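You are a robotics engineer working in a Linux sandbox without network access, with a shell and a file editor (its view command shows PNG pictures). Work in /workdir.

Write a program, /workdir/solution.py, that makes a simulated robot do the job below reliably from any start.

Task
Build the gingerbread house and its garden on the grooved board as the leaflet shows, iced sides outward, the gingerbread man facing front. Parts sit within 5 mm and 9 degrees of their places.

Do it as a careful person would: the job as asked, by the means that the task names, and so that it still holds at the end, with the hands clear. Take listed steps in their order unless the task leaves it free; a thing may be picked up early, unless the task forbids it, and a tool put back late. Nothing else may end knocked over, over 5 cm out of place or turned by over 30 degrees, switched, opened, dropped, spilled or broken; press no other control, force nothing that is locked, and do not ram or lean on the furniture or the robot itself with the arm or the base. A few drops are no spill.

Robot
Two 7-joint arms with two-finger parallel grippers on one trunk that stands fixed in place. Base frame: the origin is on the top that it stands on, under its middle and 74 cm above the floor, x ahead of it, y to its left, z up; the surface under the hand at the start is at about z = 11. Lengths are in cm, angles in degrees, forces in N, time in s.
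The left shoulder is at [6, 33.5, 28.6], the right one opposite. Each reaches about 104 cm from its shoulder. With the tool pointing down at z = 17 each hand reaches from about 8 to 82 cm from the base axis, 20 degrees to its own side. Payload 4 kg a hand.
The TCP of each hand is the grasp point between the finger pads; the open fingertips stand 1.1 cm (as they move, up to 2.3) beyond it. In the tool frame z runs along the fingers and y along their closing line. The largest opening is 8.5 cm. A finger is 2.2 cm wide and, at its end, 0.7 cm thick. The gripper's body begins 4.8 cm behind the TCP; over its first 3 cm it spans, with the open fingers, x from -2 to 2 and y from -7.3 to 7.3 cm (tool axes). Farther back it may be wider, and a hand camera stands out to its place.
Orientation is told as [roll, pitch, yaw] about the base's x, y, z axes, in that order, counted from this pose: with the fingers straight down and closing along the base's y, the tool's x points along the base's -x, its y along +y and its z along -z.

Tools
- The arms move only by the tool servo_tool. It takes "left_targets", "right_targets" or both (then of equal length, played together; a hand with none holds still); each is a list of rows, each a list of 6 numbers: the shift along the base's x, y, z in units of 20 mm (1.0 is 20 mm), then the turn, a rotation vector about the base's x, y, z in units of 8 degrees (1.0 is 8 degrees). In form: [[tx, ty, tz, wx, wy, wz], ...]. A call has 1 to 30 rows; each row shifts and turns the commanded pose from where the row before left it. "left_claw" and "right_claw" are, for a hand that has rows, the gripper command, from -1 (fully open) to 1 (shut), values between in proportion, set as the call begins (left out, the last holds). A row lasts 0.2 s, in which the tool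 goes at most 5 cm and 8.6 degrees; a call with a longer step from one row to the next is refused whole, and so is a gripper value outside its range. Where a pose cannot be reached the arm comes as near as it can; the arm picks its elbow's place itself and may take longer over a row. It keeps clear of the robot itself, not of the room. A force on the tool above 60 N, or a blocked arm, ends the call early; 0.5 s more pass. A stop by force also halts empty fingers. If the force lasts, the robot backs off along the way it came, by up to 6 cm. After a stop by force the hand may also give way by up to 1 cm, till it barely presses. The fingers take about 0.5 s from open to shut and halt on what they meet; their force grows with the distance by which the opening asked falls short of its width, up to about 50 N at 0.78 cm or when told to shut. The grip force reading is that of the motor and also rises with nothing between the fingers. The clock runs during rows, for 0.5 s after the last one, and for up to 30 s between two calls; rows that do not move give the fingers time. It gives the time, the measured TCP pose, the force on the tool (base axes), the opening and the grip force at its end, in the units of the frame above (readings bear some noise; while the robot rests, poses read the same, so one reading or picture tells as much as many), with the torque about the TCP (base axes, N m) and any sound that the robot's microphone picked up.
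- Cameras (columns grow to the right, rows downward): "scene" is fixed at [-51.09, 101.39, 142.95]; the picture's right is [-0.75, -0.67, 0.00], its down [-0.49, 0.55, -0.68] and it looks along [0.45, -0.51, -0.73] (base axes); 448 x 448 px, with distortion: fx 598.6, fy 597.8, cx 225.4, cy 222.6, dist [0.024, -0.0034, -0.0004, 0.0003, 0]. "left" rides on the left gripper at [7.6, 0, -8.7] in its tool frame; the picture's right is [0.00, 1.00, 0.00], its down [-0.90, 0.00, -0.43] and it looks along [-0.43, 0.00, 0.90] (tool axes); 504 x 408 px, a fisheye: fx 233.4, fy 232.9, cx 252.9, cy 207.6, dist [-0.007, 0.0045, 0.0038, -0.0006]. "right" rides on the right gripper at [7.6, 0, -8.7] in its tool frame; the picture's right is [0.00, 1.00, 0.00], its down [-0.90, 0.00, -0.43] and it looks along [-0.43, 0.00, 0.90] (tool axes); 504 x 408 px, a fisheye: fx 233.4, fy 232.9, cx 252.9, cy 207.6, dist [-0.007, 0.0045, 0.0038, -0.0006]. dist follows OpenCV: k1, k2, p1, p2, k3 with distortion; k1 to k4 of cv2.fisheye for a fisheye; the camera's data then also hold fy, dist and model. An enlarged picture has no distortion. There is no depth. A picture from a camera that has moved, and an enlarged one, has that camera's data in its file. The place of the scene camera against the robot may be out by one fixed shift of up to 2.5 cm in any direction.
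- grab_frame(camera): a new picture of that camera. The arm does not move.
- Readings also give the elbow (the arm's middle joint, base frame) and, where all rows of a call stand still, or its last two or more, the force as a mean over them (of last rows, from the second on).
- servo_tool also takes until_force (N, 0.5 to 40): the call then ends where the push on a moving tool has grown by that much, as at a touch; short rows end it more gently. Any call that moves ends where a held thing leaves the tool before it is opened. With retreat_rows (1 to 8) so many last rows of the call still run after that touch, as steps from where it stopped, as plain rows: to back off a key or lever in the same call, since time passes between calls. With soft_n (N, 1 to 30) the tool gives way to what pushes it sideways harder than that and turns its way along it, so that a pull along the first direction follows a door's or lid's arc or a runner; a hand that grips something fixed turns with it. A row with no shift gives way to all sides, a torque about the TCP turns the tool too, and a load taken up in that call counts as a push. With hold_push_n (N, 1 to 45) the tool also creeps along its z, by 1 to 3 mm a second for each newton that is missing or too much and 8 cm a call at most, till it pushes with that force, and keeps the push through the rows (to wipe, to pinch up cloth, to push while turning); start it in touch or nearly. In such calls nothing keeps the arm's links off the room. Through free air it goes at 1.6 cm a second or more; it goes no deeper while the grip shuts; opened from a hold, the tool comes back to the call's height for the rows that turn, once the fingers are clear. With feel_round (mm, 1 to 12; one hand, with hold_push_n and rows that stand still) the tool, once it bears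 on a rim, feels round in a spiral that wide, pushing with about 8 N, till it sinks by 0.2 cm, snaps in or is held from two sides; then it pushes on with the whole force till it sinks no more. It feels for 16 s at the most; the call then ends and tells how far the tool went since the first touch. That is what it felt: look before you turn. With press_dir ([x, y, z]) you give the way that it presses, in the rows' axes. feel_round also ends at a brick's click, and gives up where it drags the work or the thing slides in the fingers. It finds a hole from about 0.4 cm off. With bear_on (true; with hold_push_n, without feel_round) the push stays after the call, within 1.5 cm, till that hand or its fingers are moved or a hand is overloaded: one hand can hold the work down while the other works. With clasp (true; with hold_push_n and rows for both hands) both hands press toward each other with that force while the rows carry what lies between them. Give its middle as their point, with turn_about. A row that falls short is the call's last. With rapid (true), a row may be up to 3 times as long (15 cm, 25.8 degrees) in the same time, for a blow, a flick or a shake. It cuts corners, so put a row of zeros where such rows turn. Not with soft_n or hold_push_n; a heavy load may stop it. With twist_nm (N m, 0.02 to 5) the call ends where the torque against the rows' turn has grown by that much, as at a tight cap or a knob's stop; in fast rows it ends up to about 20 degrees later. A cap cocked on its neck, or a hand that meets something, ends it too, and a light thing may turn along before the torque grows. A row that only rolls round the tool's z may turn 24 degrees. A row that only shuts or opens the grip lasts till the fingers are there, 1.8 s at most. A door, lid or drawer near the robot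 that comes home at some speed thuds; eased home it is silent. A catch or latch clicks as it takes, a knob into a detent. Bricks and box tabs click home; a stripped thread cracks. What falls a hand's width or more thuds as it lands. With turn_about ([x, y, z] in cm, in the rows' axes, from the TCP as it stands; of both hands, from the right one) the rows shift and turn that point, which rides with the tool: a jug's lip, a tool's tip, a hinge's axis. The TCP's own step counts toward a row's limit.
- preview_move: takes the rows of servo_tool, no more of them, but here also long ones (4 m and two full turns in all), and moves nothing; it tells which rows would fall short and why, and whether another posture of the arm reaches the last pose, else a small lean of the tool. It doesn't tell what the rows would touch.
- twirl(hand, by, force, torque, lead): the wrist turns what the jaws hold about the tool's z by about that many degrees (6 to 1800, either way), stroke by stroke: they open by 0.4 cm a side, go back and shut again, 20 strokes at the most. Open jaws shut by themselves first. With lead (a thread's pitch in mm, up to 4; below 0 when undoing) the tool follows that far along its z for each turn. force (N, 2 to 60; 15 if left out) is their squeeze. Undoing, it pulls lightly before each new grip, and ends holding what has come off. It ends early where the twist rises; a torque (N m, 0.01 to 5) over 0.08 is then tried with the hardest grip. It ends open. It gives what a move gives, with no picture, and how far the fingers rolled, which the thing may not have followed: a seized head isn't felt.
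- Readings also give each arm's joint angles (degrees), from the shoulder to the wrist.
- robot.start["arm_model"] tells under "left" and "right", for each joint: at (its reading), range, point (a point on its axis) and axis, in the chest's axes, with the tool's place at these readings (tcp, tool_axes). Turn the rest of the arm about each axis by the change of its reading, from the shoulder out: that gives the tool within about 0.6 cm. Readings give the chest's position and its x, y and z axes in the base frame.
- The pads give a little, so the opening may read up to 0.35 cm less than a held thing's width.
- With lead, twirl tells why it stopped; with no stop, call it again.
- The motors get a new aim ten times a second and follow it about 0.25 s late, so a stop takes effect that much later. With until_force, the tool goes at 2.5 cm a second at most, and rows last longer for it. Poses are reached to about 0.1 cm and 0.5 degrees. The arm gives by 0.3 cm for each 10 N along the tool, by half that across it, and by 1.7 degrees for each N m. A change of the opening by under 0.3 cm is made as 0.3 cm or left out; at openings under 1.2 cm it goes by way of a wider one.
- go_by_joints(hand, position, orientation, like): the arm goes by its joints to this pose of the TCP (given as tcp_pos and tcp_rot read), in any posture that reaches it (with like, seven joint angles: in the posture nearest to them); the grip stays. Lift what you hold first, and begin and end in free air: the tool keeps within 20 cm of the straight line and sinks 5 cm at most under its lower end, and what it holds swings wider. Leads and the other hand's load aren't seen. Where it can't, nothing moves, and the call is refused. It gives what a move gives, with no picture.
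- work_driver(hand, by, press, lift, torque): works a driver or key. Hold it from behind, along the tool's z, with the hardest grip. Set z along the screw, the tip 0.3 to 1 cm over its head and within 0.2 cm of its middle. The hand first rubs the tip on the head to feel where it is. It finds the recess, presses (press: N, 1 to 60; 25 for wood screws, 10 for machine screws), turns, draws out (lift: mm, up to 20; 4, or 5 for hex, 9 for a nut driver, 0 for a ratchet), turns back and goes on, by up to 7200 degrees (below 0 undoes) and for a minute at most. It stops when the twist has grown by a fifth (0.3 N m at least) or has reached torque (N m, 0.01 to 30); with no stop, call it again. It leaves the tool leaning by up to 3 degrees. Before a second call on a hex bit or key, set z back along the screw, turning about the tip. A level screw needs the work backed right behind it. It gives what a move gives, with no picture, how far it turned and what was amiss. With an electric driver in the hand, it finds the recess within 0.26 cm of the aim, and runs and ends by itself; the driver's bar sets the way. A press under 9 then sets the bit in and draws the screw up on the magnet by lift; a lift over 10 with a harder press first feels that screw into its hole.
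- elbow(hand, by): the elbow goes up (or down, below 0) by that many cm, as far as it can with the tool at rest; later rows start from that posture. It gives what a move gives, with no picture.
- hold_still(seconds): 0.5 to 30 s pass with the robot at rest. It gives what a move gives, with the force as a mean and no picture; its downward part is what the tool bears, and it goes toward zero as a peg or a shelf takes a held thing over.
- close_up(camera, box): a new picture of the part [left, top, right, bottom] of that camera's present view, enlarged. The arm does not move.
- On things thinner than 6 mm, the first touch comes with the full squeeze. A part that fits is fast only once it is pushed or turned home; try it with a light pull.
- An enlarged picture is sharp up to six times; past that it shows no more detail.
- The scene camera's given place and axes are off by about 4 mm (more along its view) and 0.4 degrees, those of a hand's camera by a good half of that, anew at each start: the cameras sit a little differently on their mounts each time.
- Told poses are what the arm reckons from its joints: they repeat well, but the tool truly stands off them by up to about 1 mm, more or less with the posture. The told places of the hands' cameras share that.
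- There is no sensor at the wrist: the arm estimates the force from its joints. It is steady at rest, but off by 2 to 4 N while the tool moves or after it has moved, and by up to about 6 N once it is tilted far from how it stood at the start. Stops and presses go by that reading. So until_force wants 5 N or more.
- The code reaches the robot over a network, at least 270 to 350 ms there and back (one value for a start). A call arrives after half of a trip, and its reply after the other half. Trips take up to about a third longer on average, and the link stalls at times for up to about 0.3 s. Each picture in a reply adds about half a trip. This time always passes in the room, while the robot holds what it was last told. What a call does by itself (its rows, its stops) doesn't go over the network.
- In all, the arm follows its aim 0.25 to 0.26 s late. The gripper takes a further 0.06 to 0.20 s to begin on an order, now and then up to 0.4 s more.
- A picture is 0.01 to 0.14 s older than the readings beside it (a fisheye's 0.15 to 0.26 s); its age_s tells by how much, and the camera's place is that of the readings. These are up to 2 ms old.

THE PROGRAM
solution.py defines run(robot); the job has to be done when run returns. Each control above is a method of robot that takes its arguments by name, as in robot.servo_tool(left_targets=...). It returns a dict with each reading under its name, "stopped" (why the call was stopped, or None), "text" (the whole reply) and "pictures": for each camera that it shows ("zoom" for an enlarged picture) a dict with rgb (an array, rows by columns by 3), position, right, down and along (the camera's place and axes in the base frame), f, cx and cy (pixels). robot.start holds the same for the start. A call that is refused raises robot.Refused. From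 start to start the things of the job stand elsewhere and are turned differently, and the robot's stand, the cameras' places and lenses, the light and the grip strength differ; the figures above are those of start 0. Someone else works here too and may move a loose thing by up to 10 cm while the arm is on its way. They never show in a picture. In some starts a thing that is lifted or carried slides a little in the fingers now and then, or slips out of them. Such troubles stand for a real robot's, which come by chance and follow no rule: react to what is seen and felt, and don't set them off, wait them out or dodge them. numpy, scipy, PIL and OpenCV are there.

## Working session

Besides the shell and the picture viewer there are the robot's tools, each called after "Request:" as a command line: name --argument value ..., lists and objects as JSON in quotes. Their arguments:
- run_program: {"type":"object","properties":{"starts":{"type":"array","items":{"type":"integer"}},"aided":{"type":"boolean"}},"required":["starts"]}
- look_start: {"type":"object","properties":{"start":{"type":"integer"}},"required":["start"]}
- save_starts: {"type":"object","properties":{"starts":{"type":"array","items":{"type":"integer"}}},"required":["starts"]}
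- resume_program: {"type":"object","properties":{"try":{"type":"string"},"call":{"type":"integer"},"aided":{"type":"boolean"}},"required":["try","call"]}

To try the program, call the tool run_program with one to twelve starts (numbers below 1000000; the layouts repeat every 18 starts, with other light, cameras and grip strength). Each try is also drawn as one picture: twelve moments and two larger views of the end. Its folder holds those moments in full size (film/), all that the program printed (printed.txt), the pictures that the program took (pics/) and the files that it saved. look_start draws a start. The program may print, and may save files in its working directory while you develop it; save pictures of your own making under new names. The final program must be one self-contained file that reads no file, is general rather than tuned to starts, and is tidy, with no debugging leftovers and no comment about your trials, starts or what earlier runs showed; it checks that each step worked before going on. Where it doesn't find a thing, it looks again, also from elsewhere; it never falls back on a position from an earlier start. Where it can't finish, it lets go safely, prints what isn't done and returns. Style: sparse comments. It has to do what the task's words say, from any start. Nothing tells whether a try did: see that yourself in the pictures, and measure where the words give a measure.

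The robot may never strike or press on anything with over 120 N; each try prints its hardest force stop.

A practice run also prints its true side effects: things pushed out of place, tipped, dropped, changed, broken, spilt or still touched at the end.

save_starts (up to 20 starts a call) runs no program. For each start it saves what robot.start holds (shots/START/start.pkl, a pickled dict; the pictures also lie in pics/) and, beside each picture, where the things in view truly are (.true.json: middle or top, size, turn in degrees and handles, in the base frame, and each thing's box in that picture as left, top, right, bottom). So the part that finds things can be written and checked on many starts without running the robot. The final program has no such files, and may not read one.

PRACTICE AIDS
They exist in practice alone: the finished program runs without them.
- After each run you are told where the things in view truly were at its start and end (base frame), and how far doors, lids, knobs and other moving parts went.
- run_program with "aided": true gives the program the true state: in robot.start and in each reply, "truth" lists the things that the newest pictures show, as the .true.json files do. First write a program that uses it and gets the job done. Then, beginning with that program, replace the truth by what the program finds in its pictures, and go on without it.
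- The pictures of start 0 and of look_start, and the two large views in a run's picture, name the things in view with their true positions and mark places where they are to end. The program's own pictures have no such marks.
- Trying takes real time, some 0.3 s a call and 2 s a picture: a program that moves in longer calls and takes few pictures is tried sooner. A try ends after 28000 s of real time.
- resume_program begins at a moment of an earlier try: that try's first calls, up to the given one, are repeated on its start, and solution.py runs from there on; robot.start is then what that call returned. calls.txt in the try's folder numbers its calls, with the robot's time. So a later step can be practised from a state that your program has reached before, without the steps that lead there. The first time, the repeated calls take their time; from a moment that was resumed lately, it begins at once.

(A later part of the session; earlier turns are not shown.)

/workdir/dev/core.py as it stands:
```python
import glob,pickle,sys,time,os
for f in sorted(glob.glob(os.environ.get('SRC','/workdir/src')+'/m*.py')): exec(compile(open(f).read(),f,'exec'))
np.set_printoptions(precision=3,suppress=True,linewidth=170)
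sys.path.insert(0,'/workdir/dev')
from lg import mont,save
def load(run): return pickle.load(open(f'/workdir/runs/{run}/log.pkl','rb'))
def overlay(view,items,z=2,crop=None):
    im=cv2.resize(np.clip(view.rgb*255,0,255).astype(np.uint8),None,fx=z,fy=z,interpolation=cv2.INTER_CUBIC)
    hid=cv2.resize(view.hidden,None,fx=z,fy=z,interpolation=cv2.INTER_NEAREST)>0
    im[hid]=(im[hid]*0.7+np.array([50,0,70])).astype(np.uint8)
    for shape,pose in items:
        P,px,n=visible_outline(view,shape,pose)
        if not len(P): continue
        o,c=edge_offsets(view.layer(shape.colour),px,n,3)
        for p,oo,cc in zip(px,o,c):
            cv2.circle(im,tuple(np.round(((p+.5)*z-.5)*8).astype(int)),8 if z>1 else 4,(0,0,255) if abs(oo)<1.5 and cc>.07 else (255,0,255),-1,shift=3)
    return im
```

Request:
run_program --starts '[0,1,2,3,4,5,8,9,10,11,12,13]' --aided true

```text
start 0: the program ran to its end; ended at 821 s after 474 calls; force stops 0; side effects: none; picture: runs/034_start0/film.png
truly, at the start (base frame, cm): grooved board middle [37.9, 1.7, 0.9], turned -91.0 degrees; doorway gable middle [43.5, 28.5, 6.7], turned -90.0 degrees; plain gable middle [43.5, -26.5, 6.7], turned -90.0 degrees; biscuit door middle [38.5, 21.7, 3.1], turned -90.0 degrees; gingerbread man middle [38.5, -20.3, 3.9], turned -90.0 degrees; window wall middle [38.5, 31.7, 4.1], turned -90.0 degrees; lower tree half middle [33.5, 23.9, 4.3], turned -90.0 degrees; upper tree half middle [33.5, 33.1, 4.4], turned -90.0 degrees; biscuit fence middle [28.5, 32.5, 2.5], turned -90.0 degrees; candy post middle [15.1, 23.5, 3.2], turned -112.0 degrees; window wall middle [38.5, -29.7, 4.1], turned -90.0 degrees; lower tree half middle [33.5, -21.9, 4.3], turned -90.0 degrees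; upper tree half middle [33.5, -31.1, 4.4], turned -90.0 degrees; biscuit fence middle [28.5, -30.5, 2.5], turned -90.0 degrees; candy post middle [17.4, 8.3, 3.2], turned 29.0 degrees; roof panel middle [36.2, 48.7, 1.3], turned -36.0 degrees
truly, at the end (base frame, cm): grooved board middle [37.9, 1.7, 0.9], turned -91.0 degrees; doorway gable middle [36.7, 1.7, 6.9], turned -91.0 degrees; plain gable middle [48.1, 1.5, 6.9], turned 89.0 degrees; biscuit door middle [34.5, 4.0, 3.3], turned 179.0 degrees; gingerbread man middle [32.6, -2.3, 2.2], turned -91.0 degrees; window wall middle [42.5, 6.8, 4.3], turned 179.0 degrees; lower tree half middle [33.3, 12.4, 4.5], turned -91.0 degrees; upper tree half middle [33.3, 12.4, 5.8], turned 179.0 degrees; biscuit fence middle [27.3, 10.4, 2.7], turned -91.0 degrees; candy post middle [27.0, -0.8, 3.8], turned -112.0 degrees; window wall middle [42.4, -3.5, 4.3], turned -1.0 degrees; lower tree half middle [32.9, -8.8, 4.5], turned -91.0 degrees; upper tree half middle [32.9, -8.8, 5.8], turned 179.0 degrees; biscuit fence middle [26.9, -6.6, 2.7], turned -91.0 degrees; candy post middle [27.1, 4.6, 3.8], turned 28.0 degrees; roof panel middle [42.3, 5.9, 11.2], turned -91.0 degrees
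The man has to wait: there is no way to reach it.
The man has to wait: there is no way to reach it.
Not in place: man
placed 16

start 1: the program ran to its end; ended at 1047 s after 570 calls; force stops 0; side effects: none; picture: runs/034_start1/film.png
truly, at the start (base frame, cm): grooved board middle [33.5, 22.0, 0.9], turned -92.0 degrees; doorway gable middle [43.5, 48.5, 6.7], turned -90.0 degrees; plain gable middle [43.5, -6.5, 6.7], turned -90.0 degrees; biscuit door middle [38.5, 41.7, 3.1], turned -90.0 degrees; gingerbread man middle [38.5, -0.3, 3.9], turned -90.0 degrees; window wall middle [38.5, 51.7, 4.1], turned -90.0 degrees; lower tree half middle [33.5, 43.9, 4.3], turned -90.0 degrees; upper tree half middle [33.5, 53.1, 4.4], turned -90.0 degrees; biscuit fence middle [28.5, 52.5, 2.5], turned -90.0 degrees; candy post middle [38.5, 60.3, 3.2], turned 134.0 degrees; window wall middle [38.5, -9.7, 4.1], turned -90.0 degrees; lower tree half middle [33.5, -1.9, 4.3], turned -90.0 degrees; upper tree half middle [33.5, -11.1, 4.4], turned -90.0 degrees; biscuit fence middle [28.5, -10.5, 2.5], turned -90.0 degrees; candy post middle [54.4, -4.5, 3.2], turned 85.0 degrees; roof panel middle [14.7, 65.8, 1.3], turned -90.0 degrees
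truly, at the end (base frame, cm): grooved board middle [33.5, 22.0, 0.9], turned -92.0 degrees; doorway gable middle [32.3, 22.0, 6.9], turned -91.0 degrees; plain gable middle [43.6, 21.7, 6.9], turned 89.0 degrees; biscuit door middle [30.1, 24.3, 3.3], turned 179.0 degrees; gingerbread man middle [27.4, 18.0, 4.1], turned -91.0 degrees; window wall middle [38.1, 27.1, 4.3], turned 179.0 degrees; lower tree half middle [29.0, 32.7, 4.5], turned -92.0 degrees; upper tree half middle [29.0, 32.8, 5.8], turned 178.0 degrees; biscuit fence middle [22.9, 30.9, 2.7], turned -92.0 degrees; candy post middle [22.6, 19.6, 3.8], turned 72.0 degrees; window wall middle [37.9, 16.8, 4.3], turned -1.0 degrees; lower tree half middle [28.4, 11.6, 4.5], turned -92.0 degrees; upper tree half middle [28.4, 11.6, 5.8], turned 179.0 degrees; biscuit fence middle [21.9, 13.9, 3.9], turned -91.0 degrees; candy post middle [20.6, -26.3, 0.7], turned -156.0 degrees; roof panel middle [38.0, 26.2, 11.2], turned -92.0 degrees
The fence has to wait: it is nowhere to be seen.
The post has to wait: there is no way to reach it.
The fence has to wait: it is nowhere to be seen.
The post has to wait: there is no way to reach it.
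Not in place: fence, post
placed 15

start 2: the program ran to its end; ended at 821 s after 482 calls; force stops 0; side effects: none; picture: runs/034_start2/film.png
truly, at the start (base frame, cm): grooved board middle [30.0, 8.5, 0.9], turned -88.0 degrees; doorway gable middle [38.5, 38.5, 6.7], turned -90.0 degrees; plain gable middle [38.5, -16.5, 6.7], turned -90.0 degrees; biscuit door middle [33.5, 31.7, 3.1], turned -90.0 degrees; gingerbread man middle [33.5, -10.3, 3.9], turned -90.0 degrees; window wall middle [33.5, 41.7, 4.1], turned -90.0 degrees; lower tree half middle [28.5, 33.9, 4.3], turned -90.0 degrees; upper tree half middle [28.5, 43.1, 4.4], turned -90.0 degrees; biscuit fence middle [23.5, 42.5, 2.5], turned -90.0 degrees; candy post middle [15.9, 28.7, 3.2], turned -32.0 degrees; window wall middle [33.5, -19.7, 4.1], turned -90.0 degrees; lower tree half middle [28.5, -11.9, 4.3], turned -90.0 degrees; upper tree half middle [28.5, -21.1, 4.4], turned -90.0 degrees; biscuit fence middle [23.5, -20.5, 2.5], turned -90.0 degrees; candy post middle [51.8, -10.9, 3.2], turned -47.0 degrees; roof panel middle [17.9, 59.1, 1.3], turned 146.0 degrees
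truly, at the end (base frame, cm): grooved board middle [30.0, 8.5, 0.9], turned -88.0 degrees; doorway gable middle [28.9, 8.5, 6.9], turned -88.0 degrees; plain gable middle [40.2, 8.8, 6.9], turned 92.0 degrees; biscuit door middle [26.5, 8.0, 2.2], turned -166.0 degrees; gingerbread man middle [24.2, 4.1, 4.1], turned -88.0 degrees; window wall middle [34.4, 13.8, 4.3], turned -178.0 degrees; lower tree half middle [24.9, 19.0, 4.5], turned 91.0 degrees; upper tree half middle [24.9, 19.0, 5.8], turned -178.0 degrees; biscuit fence middle [19.0, 16.8, 2.7], turned 91.0 degrees; candy post middle [19.2, 10.9, 3.8], turned -120.0 degrees; window wall middle [34.7, 3.5, 4.3], turned 2.0 degrees; lower tree half middle [25.5, -2.2, 4.5], turned -88.0 degrees; upper tree half middle [25.5, -2.2, 5.8], turned -179.0 degrees; biscuit fence middle [19.5, -0.3, 2.7], turned -88.0 degrees; candy post middle [19.3, 5.5, 3.8], turned -75.0 degrees; roof panel middle [34.3, 12.9, 11.2], turned 92.0 degrees
The door has to wait: there is no way to reach it.
The door has to wait: there is no way to reach it.
Not in place: door
placed 16

start 3: the program ran to its end; ended at 1114 s after 627 calls; force stops 0; side effects: none; picture: runs/034_start3/film.png
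truly, at the start (base frame, cm): grooved board middle [33.6, 9.1, 0.9], turned -88.0 degrees; doorway gable middle [43.5, 38.5, 6.7], turned -90.0 degrees; plain gable middle [43.5, -16.5, 6.7], turned -90.0 degrees; biscuit door middle [38.5, 31.7, 3.1], turned -90.0 degrees; gingerbread man middle [38.5, -10.3, 3.9], turned -90.0 degrees; window wall middle [38.5, 41.7, 4.1], turned -90.0 degrees; lower tree half middle [33.5, 33.9, 4.3], turned -90.0 degrees; upper tree half middle [33.5, 43.1, 4.4], turned -90.0 degrees; biscuit fence middle [28.5, 42.5, 2.5], turned -90.0 degrees; candy post middle [45.9, 28.2, 3.2], turned -32.0 degrees; window wall middle [38.5, -19.7, 4.1], turned -90.0 degrees; lower tree half middle [33.5, -11.9, 4.3], turned -90.0 degrees; upper tree half middle [33.5, -21.1, 4.4], turned -90.0 degrees; biscuit fence middle [28.5, -20.5, 2.5], turned -90.0 degrees; candy post middle [55.7, -16.7, 3.2], turned -8.0 degrees; roof panel middle [33.7, 59.6, 1.3], turned 75.0 degrees
truly, at the end (base frame, cm): grooved board middle [33.6, 9.2, 0.9], turned -88.0 degrees; doorway gable middle [32.4, 9.1, 6.9], turned -88.0 degrees; plain gable middle [43.7, 9.5, 6.9], turned 92.0 degrees; biscuit door middle [30.1, 11.2, 3.3], turned -178.0 degrees; gingerbread man middle [27.7, 4.7, 4.1], turned -88.0 degrees; window wall middle [37.9, 14.4, 4.3], turned -178.0 degrees; lower tree half middle [28.4, 19.6, 4.5], turned -88.0 degrees; upper tree half middle [28.4, 19.5, 5.8], turned -178.0 degrees; biscuit fence middle [22.5, 17.3, 2.7], turned 92.0 degrees; candy post middle [22.8, 6.1, 3.8], turned -114.0 degrees; window wall middle [38.2, 4.2, 4.3], turned 2.0 degrees; lower tree half middle [29.1, -1.6, 4.5], turned -88.0 degrees; upper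 tree half middle [29.1, -1.6, 5.8], turned -178.0 degrees; biscuit fence middle [23.0, 0.3, 2.7], turned -88.0 degrees; candy post middle [21.9, 8.2, 2.5], turned -24.0 degrees; roof panel middle [37.9, 13.6, 11.2], turned 92.0 degrees
The post has to wait: there is no way to reach it.
The post has to wait: there is no way to reach it.
Not in place: post
placed 16

start 4: the program ran to its end; ended at 843 s after 465 calls; force stops 0; side effects: none; picture: runs/034_start4/film.png
truly, at the start (base frame, cm): grooved board middle [33.6, 13.5, 0.9], turned -90.0 degrees; doorway gable middle [43.5, 38.5, 6.7], turned -90.0 degrees; plain gable middle [43.5, -16.5, 6.7], turned -90.0 degrees; biscuit door middle [38.5, 31.7, 3.1], turned -90.0 degrees; gingerbread man middle [38.5, -10.3, 3.9], turned -90.0 degrees; window wall middle [38.5, 41.7, 4.1], turned -90.0 degrees; lower tree half middle [33.5, 33.9, 4.3], turned -90.0 degrees; upper tree half middle [33.5, 43.1, 4.4], turned -90.0 degrees; biscuit fence middle [28.5, 42.5, 2.5], turned -90.0 degrees; candy post middle [15.6, 46.3, 3.2], turned -4.0 degrees; window wall middle [38.5, -19.7, 4.1], turned -90.0 degrees; lower tree half middle [33.5, -11.9, 4.3], turned -90.0 degrees; upper tree half middle [33.5, -21.1, 4.4], turned -90.0 degrees; biscuit fence middle [28.5, -20.5, 2.5], turned -90.0 degrees; candy post middle [31.3, -6.1, 3.2], turned -27.0 degrees; roof panel middle [36.0, 61.5, 1.3], turned -15.0 degrees
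truly, at the end (base frame, cm): grooved board middle [33.6, 13.5, 0.9], turned -90.0 degrees; doorway gable middle [32.5, 13.5, 6.9], turned -90.0 degrees; plain gable middle [43.8, 13.5, 6.9], turned 90.0 degrees; biscuit door middle [30.2, 15.7, 3.3], turned -180.0 degrees; gingerbread man middle [27.6, 9.2, 4.1], turned -89.0 degrees; window wall middle [38.1, 18.6, 4.3], turned -180.0 degrees; lower tree half middle [28.8, 24.1, 4.5], turned -89.0 degrees; upper tree half middle [33.5, 43.1, 4.4], turned -90.0 degrees; biscuit fence middle [22.8, 22.0, 2.7], turned 91.0 degrees; candy post middle [22.8, 16.1, 3.8], turned 177.0 degrees; window wall middle [38.2, 8.4, 4.3], turned 1.0 degrees; lower tree half middle [32.7, 3.3, 2.2], turned -95.0 degrees; upper tree half middle [33.5, -21.1, 4.4], turned -90.0 degrees; biscuit fence middle [22.9, 4.9, 2.7], turned 90.0 degrees; candy post middle [22.8, 10.8, 3.8], turned -26.0 degrees; roof panel middle [38.1, 17.8, 11.2], turned -90.0 degrees
The lower tree has to wait: there is no way to reach it.
The lower tree has to wait: there is no way to reach it.
Not in place: lower tree, upper tree, upper tree
placed 14

start 5: the program ran to its end; ended at 876 s after 495 calls; force stops 0; side effects: none; picture: runs/034_start5/film.png
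truly, at the start (base frame, cm): grooved board middle [32.6, 12.4, 0.9], turned -84.0 degrees; doorway gable middle [43.5, 38.5, 6.7], turned -90.0 degrees; plain gable middle [43.5, -16.5, 6.7], turned -90.0 degrees; biscuit door middle [38.5, 31.7, 3.1], turned -90.0 degrees; gingerbread man middle [38.5, -10.3, 3.9], turned -90.0 degrees; window wall middle [38.5, 41.7, 4.1], turned -90.0 degrees; lower tree half middle [33.5, 33.9, 4.3], turned -90.0 degrees; upper tree half middle [33.5, 43.1, 4.4], turned -90.0 degrees; biscuit fence middle [28.5, 42.5, 2.5], turned -90.0 degrees; candy post middle [42.4, 48.9, 3.2], turned -118.0 degrees; window wall middle [38.5, -19.7, 4.1], turned -90.0 degrees; lower tree half middle [33.5, -11.9, 4.3], turned -90.0 degrees; upper tree half middle [33.5, -21.1, 4.4], turned -90.0 degrees; biscuit fence middle [28.5, -20.5, 2.5], turned -90.0 degrees; candy post middle [14.5, -14.1, 3.2], turned -88.0 degrees; roof panel middle [39.2, 61.2, 1.3], turned 44.0 degrees
truly, at the end (base frame, cm): grooved board middle [32.6, 12.4, 0.9], turned -84.0 degrees; doorway gable middle [31.4, 12.2, 6.9], turned -85.0 degrees; plain gable middle [42.7, 13.3, 6.9], turned 95.0 degrees; biscuit door middle [29.0, 14.3, 3.3], turned -175.0 degrees; gingerbread man middle [27.8, 8.2, 2.2], turned -85.0 degrees; lower tree half middle [26.8, 22.5, 4.5], turned -85.0 degrees; upper tree half middle [26.7, 22.5, 5.8], turned -175.0 degrees; biscuit fence middle [21.1, 19.8, 2.7], turned 96.0 degrees; candy post middle [21.6, 14.0, 3.8], turned 156.0 degrees; window wall middle [37.6, 7.7, 4.3], turned 5.0 degrees; lower tree half middle [28.9, 1.3, 4.5], turned -85.0 degrees; upper tree half middle [28.8, 1.3, 5.8], turned -175.0 degrees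; biscuit fence middle [22.6, 2.8, 2.7], turned -85.0 degrees; candy post middle [22.1, 8.7, 3.8], turned -111.0 degrees; roof panel middle [36.6, 17.1, 11.2], turned -84.0 degrees; roof panel middle [37.7, 8.5, 11.2], turned 96.0 degrees
The man has to wait: there is no way to reach it.
The man has to wait: there is no way to reach it.
Not in place: man
placed 16

start 8: the program ran to its end; ended at 1171 s after 637 calls; force stops 0; side effects: none; picture: runs/034_start8/film.png
truly, at the start (base frame, cm): grooved board middle [33.7, 8.8, 0.9], turned -90.0 degrees; doorway gable middle [43.5, 38.5, 6.7], turned -90.0 degrees; plain gable middle [43.5, -16.5, 6.7], turned -90.0 degrees; biscuit door middle [38.5, 31.7, 3.1], turned -90.0 degrees; gingerbread man middle [38.5, -10.3, 3.9], turned -90.0 degrees; window wall middle [38.5, 41.7, 4.1], turned -90.0 degrees; lower tree half middle [33.5, 33.9, 4.3], turned -90.0 degrees; upper tree half middle [33.5, 43.1, 4.4], turned -90.0 degrees; biscuit fence middle [28.5, 42.5, 2.5], turned -90.0 degrees; candy post middle [15.5, 39.8, 3.2], turned 168.0 degrees; window wall middle [38.5, -19.7, 4.1], turned -90.0 degrees; lower tree half middle [33.5, -11.9, 4.3], turned -90.0 degrees; upper tree half middle [33.5, -21.1, 4.4], turned -90.0 degrees; biscuit fence middle [28.5, -20.5, 2.5], turned -90.0 degrees; candy post middle [21.4, -9.0, 3.2], turned 32.0 degrees; roof panel middle [27.4, 60.8, 1.3], turned -65.0 degrees
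truly, at the end (base frame, cm): grooved board middle [33.7, 8.8, 0.9], turned -90.0 degrees; doorway gable middle [32.5, 8.8, 6.9], turned -90.0 degrees; plain gable middle [43.8, 8.8, 6.9], turned 90.0 degrees; biscuit door middle [30.3, 11.0, 3.3], turned -180.0 degrees; gingerbread man middle [27.7, 4.6, 4.1], turned -90.0 degrees; window wall middle [38.2, 14.0, 4.3], turned -180.0 degrees; lower tree half middle [28.8, 19.4, 4.5], turned -90.0 degrees; upper tree half middle [28.8, 19.4, 5.8], turned -180.0 degrees; biscuit fence middle [22.8, 17.3, 2.7], turned 90.0 degrees; candy post middle [22.9, 11.5, 3.8], turned 17.0 degrees; window wall middle [38.2, 3.7, 4.3], turned 0.0 degrees; lower tree half middle [28.9, -1.8, 4.5], turned -90.0 degrees; upper tree half middle [28.9, -1.8, 5.8], turned 0.0 degrees; biscuit fence middle [22.4, 0.7, 3.9], turned -90.0 degrees; candy post middle [22.8, 6.1, 3.8], turned 33.0 degrees; roof panel middle [38.2, 13.1, 11.2], turned -90.0 degrees
The fence has to wait: it is nowhere to be seen.
The fence has to wait: it is nowhere to be seen.
Not in place: fence
placed 16

start 9: the program ran to its end; ended at 878 s after 513 calls; force stops 0; side effects: none; picture: runs/034_start9/film.png
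truly, at the start (base frame, cm): grooved board middle [37.5, 11.2, 0.9], turned -94.0 degrees; doorway gable middle [43.5, 38.5, 6.7], turned -90.0 degrees; plain gable middle [43.5, -16.5, 6.7], turned -90.0 degrees; biscuit door middle [38.5, 31.7, 3.1], turned -90.0 degrees; gingerbread man middle [38.5, -10.3, 3.9], turned -90.0 degrees; window wall middle [38.5, 41.7, 4.1], turned -90.0 degrees; lower tree half middle [33.5, 33.9, 4.3], turned -90.0 degrees; upper tree half middle [33.5, 43.1, 4.4], turned -90.0 degrees; biscuit fence middle [28.5, 42.5, 2.5], turned -90.0 degrees; candy post middle [53.0, 41.1, 3.2], turned 45.0 degrees; window wall middle [38.5, -19.7, 4.1], turned -90.0 degrees; lower tree half middle [33.5, -11.9, 4.3], turned -90.0 degrees; upper tree half middle [33.5, -21.1, 4.4], turned -90.0 degrees; biscuit fence middle [28.5, -20.5, 2.5], turned -90.0 degrees; candy post middle [47.3, -7.2, 3.2], turned 42.0 degrees; roof panel middle [14.4, 48.8, 1.3], turned 145.0 degrees
truly, at the end (base frame, cm): grooved board middle [37.5, 11.2, 0.9], turned -94.0 degrees; doorway gable middle [36.3, 11.2, 6.9], turned -94.0 degrees; plain gable middle [47.6, 10.5, 6.9], turned 86.0 degrees; biscuit door middle [34.2, 13.6, 3.3], turned 176.0 degrees; gingerbread man middle [31.2, 7.4, 4.1], turned -94.0 degrees; window wall middle [42.4, 16.0, 4.3], turned 176.0 degrees; lower tree half middle [33.4, 22.1, 4.5], turned -94.0 degrees; upper tree half middle [33.1, 18.2, 2.2], turned 175.0 degrees; biscuit fence middle [27.3, 20.4, 2.7], turned 86.0 degrees; candy post middle [26.9, 14.6, 3.8], turned -19.0 degrees; window wall middle [41.6, 5.8, 4.3], turned -4.0 degrees; lower tree half middle [32.0, 0.9, 4.5], turned -94.0 degrees; upper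 tree half middle [31.9, 1.0, 5.8], turned 176.0 degrees; biscuit fence middle [26.2, 3.4, 2.7], turned 86.0 degrees; candy post middle [26.5, 9.2, 3.8], turned 67.0 degrees; roof panel middle [42.3, 15.1, 11.2], turned 86.0 degrees
The upper tree has to wait: there is no way to reach it.
The upper tree has to wait: there is no way to reach it.
Not in place: upper tree
placed 16

start 10: the program ran to its end; ended at 723 s after 407 calls; force stops 0; side effects: none; picture: runs/034_start10/film.png
truly, at the start (base frame, cm): grooved board middle [32.7, 0.8, 0.9], turned -95.0 degrees; doorway gable middle [38.5, 28.5, 6.7], turned -90.0 degrees; plain gable middle [38.5, -26.5, 6.7], turned -90.0 degrees; biscuit door middle [33.5, 21.7, 3.1], turned -90.0 degrees; gingerbread man middle [33.5, -20.3, 3.9], turned -90.0 degrees; window wall middle [33.5, 31.7, 4.1], turned -90.0 degrees; lower tree half middle [28.5, 23.9, 4.3], turned -90.0 degrees; upper tree half middle [28.5, 33.1, 4.4], turned -90.0 degrees; biscuit fence middle [23.5, 32.5, 2.5], turned -90.0 degrees; candy post middle [42.3, 21.9, 3.2], turned -157.0 degrees; window wall middle [33.5, -29.7, 4.1], turned -90.0 degrees; lower tree half middle [28.5, -21.9, 4.3], turned -90.0 degrees; upper tree half middle [28.5, -31.1, 4.4], turned -90.0 degrees; biscuit fence middle [23.5, -30.5, 2.5], turned -90.0 degrees; candy post middle [11.8, -13.0, 3.2], turned -120.0 degrees; roof panel middle [33.4, 47.0, 1.3], turned -111.0 degrees
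truly, at the end (base frame, cm): grooved board middle [32.7, 0.8, 0.9], turned -95.0 degrees; doorway gable middle [31.5, 0.9, 6.9], turned -95.0 degrees; plain gable middle [42.8, -0.1, 6.9], turned 85.0 degrees; biscuit door middle [29.5, 3.3, 3.3], turned 175.0 degrees; gingerbread man middle [26.3, -2.8, 4.1], turned -95.0 degrees; window wall middle [37.6, 5.5, 4.3], turned 175.0 degrees; lower tree half middle [28.8, 11.8, 4.5], turned -95.0 degrees; upper tree half middle [27.0, -9.4, 5.8], turned 175.0 degrees; biscuit fence middle [22.6, 10.2, 2.7], turned -95.0 degrees; candy post middle [25.0, 5.3, 2.5], turned 112.0 degrees; window wall middle [49.3, -36.5, 0.4], turned -29.0 degrees; lower tree half middle [27.0, -9.4, 4.5], turned -95.0 degrees; upper tree half middle [28.8, 11.8, 5.8], turned 175.0 degrees; biscuit fence middle [21.2, -6.8, 2.7], turned -95.0 degrees; candy post middle [21.7, -1.0, 3.8], turned -125.0 degrees; roof panel middle [33.4, 47.0, 1.3], turned -111.0 degrees
The wall has to wait: there is no way to reach it.
The post has to wait: there is no way to reach it.
The wall has to wait: there is no way to reach it.
The post has to wait: there is no way to reach it.
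Not in place: wall, roof, roof, chimney, post
placed 12

start 11: the program ran to its end; ended at 801 s after 473 calls; force stops 0; side effects: none; picture: runs/034_start11/film.png
truly, at the start (base frame, cm): grooved board middle [37.4, 6.7, 0.9], turned -97.0 degrees; doorway gable middle [43.5, 33.5, 6.7], turned -90.0 degrees; plain gable middle [43.5, -21.5, 6.7], turned -90.0 degrees; biscuit door middle [38.5, 26.7, 3.1], turned -90.0 degrees; gingerbread man middle [38.5, -15.3, 3.9], turned -90.0 degrees; window wall middle [38.5, 36.7, 4.1], turned -90.0 degrees; lower tree half middle [33.5, 28.9, 4.3], turned -90.0 degrees; upper tree half middle [33.5, 38.1, 4.4], turned -90.0 degrees; biscuit fence middle [28.5, 37.5, 2.5], turned -90.0 degrees; candy post middle [50.4, 37.4, 3.2], turned 50.0 degrees; window wall middle [38.5, -24.7, 4.1], turned -90.0 degrees; lower tree half middle [33.5, -16.9, 4.3], turned -90.0 degrees; upper tree half middle [33.5, -26.1, 4.4], turned -90.0 degrees; biscuit fence middle [28.5, -25.5, 2.5], turned -90.0 degrees; candy post middle [43.1, -34.5, 3.2], turned 72.0 degrees; roof panel middle [21.0, 53.2, 1.3], turned 104.0 degrees
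truly, at the end (base frame, cm): grooved board middle [37.4, 6.7, 0.9], turned -97.0 degrees; doorway gable middle [36.2, 6.8, 6.9], turned -97.0 degrees; plain gable middle [47.5, 5.4, 6.9], turned 83.0 degrees; biscuit door middle [34.3, 9.2, 3.3], turned 173.0 degrees; gingerbread man middle [31.8, 3.3, 2.2], turned -97.0 degrees; window wall middle [42.5, 11.2, 4.3], turned 174.0 degrees; lower tree half middle [33.9, 17.7, 4.5], turned -97.0 degrees; upper tree half middle [33.9, 17.8, 5.8], turned 174.0 degrees; biscuit fence middle [27.7, 16.4, 2.7], turned 83.0 degrees; candy post middle [27.0, 10.6, 3.8], turned 13.0 degrees; window wall middle [41.3, 1.0, 4.3], turned -6.0 degrees; lower tree half middle [31.4, -3.3, 4.5], turned -96.0 degrees; upper tree half middle [31.4, -3.3, 5.8], turned 173.0 degrees; biscuit fence middle [25.7, -0.5, 2.7], turned -97.0 degrees; candy post middle [26.3, 5.2, 3.8], turned 126.0 degrees; roof panel middle [42.4, 10.4, 11.2], turned 83.0 degrees
The man has to wait: there is no way to reach it.
The man has to wait: there is no way to reach it.
Not in place: man
placed 16

start 12: the program ran to its end; ended at 1110 s after 613 calls; force stops 0; side effects: none; picture: runs/034_start12/film.png
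truly, at the start (base frame, cm): grooved board middle [32.5, 2.3, 0.9], turned -85.0 degrees; doorway gable middle [43.5, 28.5, 6.7], turned -90.0 degrees; plain gable middle [43.5, -26.5, 6.7], turned -90.0 degrees; biscuit door middle [38.5, 21.7, 3.1], turned -90.0 degrees; gingerbread man middle [38.5, -20.3, 3.9], turned -90.0 degrees; window wall middle [38.5, 31.7, 4.1], turned -90.0 degrees; lower tree half middle [33.5, 23.9, 4.3], turned -90.0 degrees; upper tree half middle [33.5, 33.1, 4.4], turned -90.0 degrees; biscuit fence middle [28.5, 32.5, 2.5], turned -90.0 degrees; candy post middle [44.5, 42.3, 3.2], turned -58.0 degrees; window wall middle [38.5, -29.7, 4.1], turned -90.0 degrees; lower tree half middle [33.5, -21.9, 4.3], turned -90.0 degrees; upper tree half middle [33.5, -31.1, 4.4], turned -90.0 degrees; biscuit fence middle [28.5, -30.5, 2.5], turned -90.0 degrees; candy post middle [40.6, -40.4, 3.2], turned 158.0 degrees; roof panel middle [26.4, 51.4, 1.3], turned 23.0 degrees
truly, at the end (base frame, cm): grooved board middle [32.5, 2.3, 0.9], turned -85.0 degrees; doorway gable middle [31.3, 2.2, 6.9], turned -85.0 degrees; plain gable middle [42.6, 3.1, 6.9], turned 95.0 degrees; biscuit door middle [24.9, 4.0, 3.2], turned -176.0 degrees; gingerbread man middle [26.8, -2.4, 4.1], turned -85.0 degrees; window wall middle [36.6, 7.8, 4.3], turned -175.0 degrees; lower tree half middle [26.8, 12.5, 4.5], turned -85.0 degrees; upper tree half middle [26.8, 12.5, 5.8], turned -175.0 degrees; biscuit fence middle [21.0, 9.9, 2.7], turned -85.0 degrees; candy post middle [21.5, 4.1, 3.8], turned -116.0 degrees; window wall middle [37.5, -2.4, 4.3], turned 5.0 degrees; lower tree half middle [28.6, -8.7, 4.5], turned -85.0 degrees; upper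 tree half middle [28.6, -8.7, 5.8], turned -175.0 degrees; biscuit fence middle [22.4, -7.1, 2.7], turned -85.0 degrees; candy post middle [22.0, -1.3, 3.8], turned -30.0 degrees; roof panel middle [36.6, 6.9, 11.2], turned -85.0 degrees
The door has to wait: there is no way to reach it.
The door has to wait: it is nowhere to be seen.
Not in place: door, post
placed 15

start 13: the program ran to its end; ended at 1079 s after 580 calls; force stops 0; side effects: none; picture: runs/034_start13/film.png
truly, at the start (base frame, cm): grooved board middle [28.7, -3.5, 0.9], turned -91.0 degrees; doorway gable middle [38.5, 23.5, 6.7], turned -90.0 degrees; plain gable middle [38.5, -31.5, 6.7], turned -90.0 degrees; biscuit door middle [33.5, 16.7, 3.1], turned -90.0 degrees; gingerbread man middle [33.5, -25.3, 3.9], turned -90.0 degrees; window wall middle [33.5, 26.7, 4.1], turned -90.0 degrees; lower tree half middle [28.5, 18.9, 4.3], turned -90.0 degrees; upper tree half middle [28.5, 28.1, 4.4], turned -90.0 degrees; biscuit fence middle [23.5, 27.5, 2.5], turned -90.0 degrees; candy post middle [44.6, 9.1, 3.2], turned -26.0 degrees; window wall middle [33.5, -34.7, 4.1], turned -90.0 degrees; lower tree half middle [28.5, -26.9, 4.3], turned -90.0 degrees; upper tree half middle [28.5, -36.1, 4.4], turned -90.0 degrees; biscuit fence middle [23.5, -35.5, 2.5], turned -90.0 degrees; candy post middle [20.6, -53.4, 3.2], turned -99.0 degrees; roof panel middle [20.8, 43.7, 1.3], turned 158.0 degrees
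truly, at the end (base frame, cm): grooved board middle [28.7, -3.5, 0.9], turned -91.0 degrees; doorway gable middle [27.5, -3.5, 6.9], turned -91.0 degrees; plain gable middle [38.9, -3.7, 6.9], turned 89.0 degrees; biscuit door middle [25.4, -1.2, 3.3], turned 179.0 degrees; gingerbread man middle [22.6, -7.6, 4.1], turned -91.0 degrees; window wall middle [33.4, 1.6, 4.3], turned 179.0 degrees; lower tree half middle [24.2, 7.3, 4.5], turned -91.0 degrees; upper tree half middle [24.2, 7.3, 5.8], turned -4.0 degrees; biscuit fence middle [18.1, 5.3, 2.7], turned -91.0 degrees; candy post middle [17.9, -0.5, 3.8], turned -56.0 degrees; lower tree half middle [23.7, -14.0, 4.5], turned -91.0 degrees; upper tree half middle [23.7, -14.0, 5.8], turned -1.0 degrees; biscuit fence middle [17.7, -11.8, 2.7], turned -91.0 degrees; candy post middle [17.9, -6.0, 3.8], turned -9.0 degrees; roof panel middle [33.1, -7.9, 11.2], turned -91.0 degrees; roof panel middle [33.4, 0.7, 11.2], turned -91.0 degrees
The house and its garden are built.
placed 17
```

```bash
cd /workdir; ls; ls runs | tail -30; cat dev/clean.py; wc -l src/* dev/clean027.py
```

```text
__pycache__
dev
pics
runs
shots
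solution.py
src
start0
028_start107
028_start2017
028_start3026
028_start4035
028_start5044
028_start6053
029_start3
030_start3
031_start3026
031_start94
032_start0
032_start1
032_start6
032_start7
033_start0
033_start11
033_start2
033_start9
034_start0
034_start1
034_start10
034_start11
034_start12
034_start13
034_start2
034_start3
034_start4
034_start5
034_start8
034_start9
import ast, glob, re
text = ''.join(open(f).read() for f in sorted(glob.glob('/workdir/src/m*.py')))
drop = set()
for node in ast.walk(ast.parse(text)):
    if isinstance(node, ast.Expr) and isinstance(node.value, ast.Call) and getattr(node.value.func, 'id', '') == 'report':
        drop |= set(range(node.lineno, node.end_lineno + 1))
    if isinstance(node, ast.FunctionDef) and node.name == 'report':
        drop |= set(range(node.lineno, node.end_lineno + 3))
text = ''.join(l for i, l in enumerate(text.splitlines(True), 1) if i not in drop)
for old, new in [("        before = part.pose\n", ""), ("except Trouble as trouble:\n                setbacks", "except Trouble:\n                setbacks")]:
    assert text.count(old) == 1, old
    text = text.replace(old, new)
assert 'report' not in text
open('/workdir/solution.py', 'w').write(text)
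compile(text, 'solution.py', 'exec')
tree = ast.parse(text)
names = [n.id for n in ast.walk(tree) if isinstance(n, ast.Name) and isinstance(n.ctx, ast.Load)] + [n.attr for n in ast.walk(tree) if isinstance(n, ast.Attribute) and isinstance(n.ctx, ast.Load)]
for n in ast.walk(tree):
    if isinstance(n, (ast.FunctionDef, ast.ClassDef)) and n.name not in names and not n.name.startswith('__'): print('unused def', n.name)
    if isinstance(n, ast.Name) and isinstance(n.ctx, ast.Store) and n.id not in names and n.id != '_': print('unused name', n.id)
    if isinstance(n, ast.Attribute) and isinstance(n.ctx, ast.Store) and n.attr not in names: print('unused attr', n.attr)
    if isinstance(n, ast.alias) and n.name not in names: print('unused import', n.name)
    if isinstance(n, ast.FunctionDef):
        loads = {x.id for x in ast.walk(n) if isinstance(x, ast.Name) and isinstance(x.ctx, ast.Load)}
        for x in ast.walk(n):
            if isinstance(x, ast.Name) and isinstance(x.ctx, ast.Store) and x.id not in loads and x.id != '_': print('unused local', n.name, x.id)
            if isinstance(x, ast.arg) and x.arg not in loads and x.arg != 'self': print('unused arg', n.name, x.arg)
print(len(text.splitlines()), 'lines; longest', max(map(len, text.splitlines())))
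   120 src/m0_geom.py
   247 src/m1_shapes.py
   220 src/m2_vision.py
   193 src/m3_arm.py
   154 src/m4_scene.py
   442 src/m5_plan.py
   479 src/m6_job.py
  1730 dev/clean027.py
  3585 total
```

```bash
cd /workdir; cat dev/z5.py
```

```text
from core import *
import re
res=[]
for f in sorted(glob.glob('runs/0[23]*/log.pkl')):
    d=pickle.load(open(f,'rb'))
    if not d.get('snaps') or d['snaps'][0].get('leaflet') is None or '021_start43' in f: continue
    sn=d['snaps'][0]; arms={h:Arm(h,d['start']) for h in HANDS}; N,O,_=LEAFLET.planes; best=(99,)
    for i,(n,k,r) in enumerate(d['log']):
        if 'left_joint angles' not in r: continue
        g={h:(carry(inverse(sn['leaflet']),arms[h].balls(np.array(r[h+'_joint angles']))[4:])@N-O).max(1).min() for h in HANDS}
        m=re.search(r'.*(leant|rammed|bumped|struck).*',r['text'])
        if m: print(f[5:17],i+1,m[0],{h:round(x,1) for h,x in g.items()})
        if i>12: best=min(best,(round(min(g.values()),1),i+1))
    res.append((best,f[5:17]))
print(sorted(res)[:14],len(res))
```

```bash
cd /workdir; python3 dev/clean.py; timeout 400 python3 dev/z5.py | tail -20
```

```text
unused def run
unused import numpy
unused arg outline eye
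unused arg destinations hand
1831 lines; longest 120
033_start11/ 230 the left forearm leant on something, up to 16 N {'left': np.float64(6.2), 'right': np.float64(50.7)}
033_start11/ 231 the left forearm leant on something, up to 17 N {'left': np.float64(6.2), 'right': np.float64(50.7)}
033_start11/ 232 the left forearm leant on something, up to 17 N {'left': np.float64(6.7), 'right': np.float64(50.7)}
033_start11/ 242 the left forearm leant on something, up to 16 N {'left': np.float64(6.3), 'right': np.float64(50.8)}
033_start11/ 243 the left forearm leant on something, up to 18 N {'left': np.float64(6.3), 'right': np.float64(50.8)}
033_start11/ 244 the left forearm leant on something, up to 18 N {'left': np.float64(6.8), 'right': np.float64(50.8)}
034_start1/l 485 the right upper arm leant on something, up to 64 N {'left': np.float64(53.3), 'right': np.float64(32.6)}
[((np.float64(3.6), 263), '033_start11/'), ((np.float64(6.0), 146), '033_start0/l'), ((np.float64(7.0), 491), '034_start13/'), ((np.float64(8.1), 55), '033_start2/l'), ((np.float64(8.7), 494), '025_start61/'), ((np.float64(8.8), 431), '020_start25/'), ((np.float64(8.8), 469), '026_start79/'), ((np.float64(9.1), 203), '034_start8/l'), ((np.float64(9.2), 194), '026_start62/'), ((np.float64(9.2), 268), '020_start26/'), ((np.float64(9.3), 191), '021_start44/'), ((np.float64(9.6), 496), '034_start12/'), ((np.float64(10.0), 52), '033_start9/l'), ((np.float64(10.2), 215), '034_start2/l')] 69
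```

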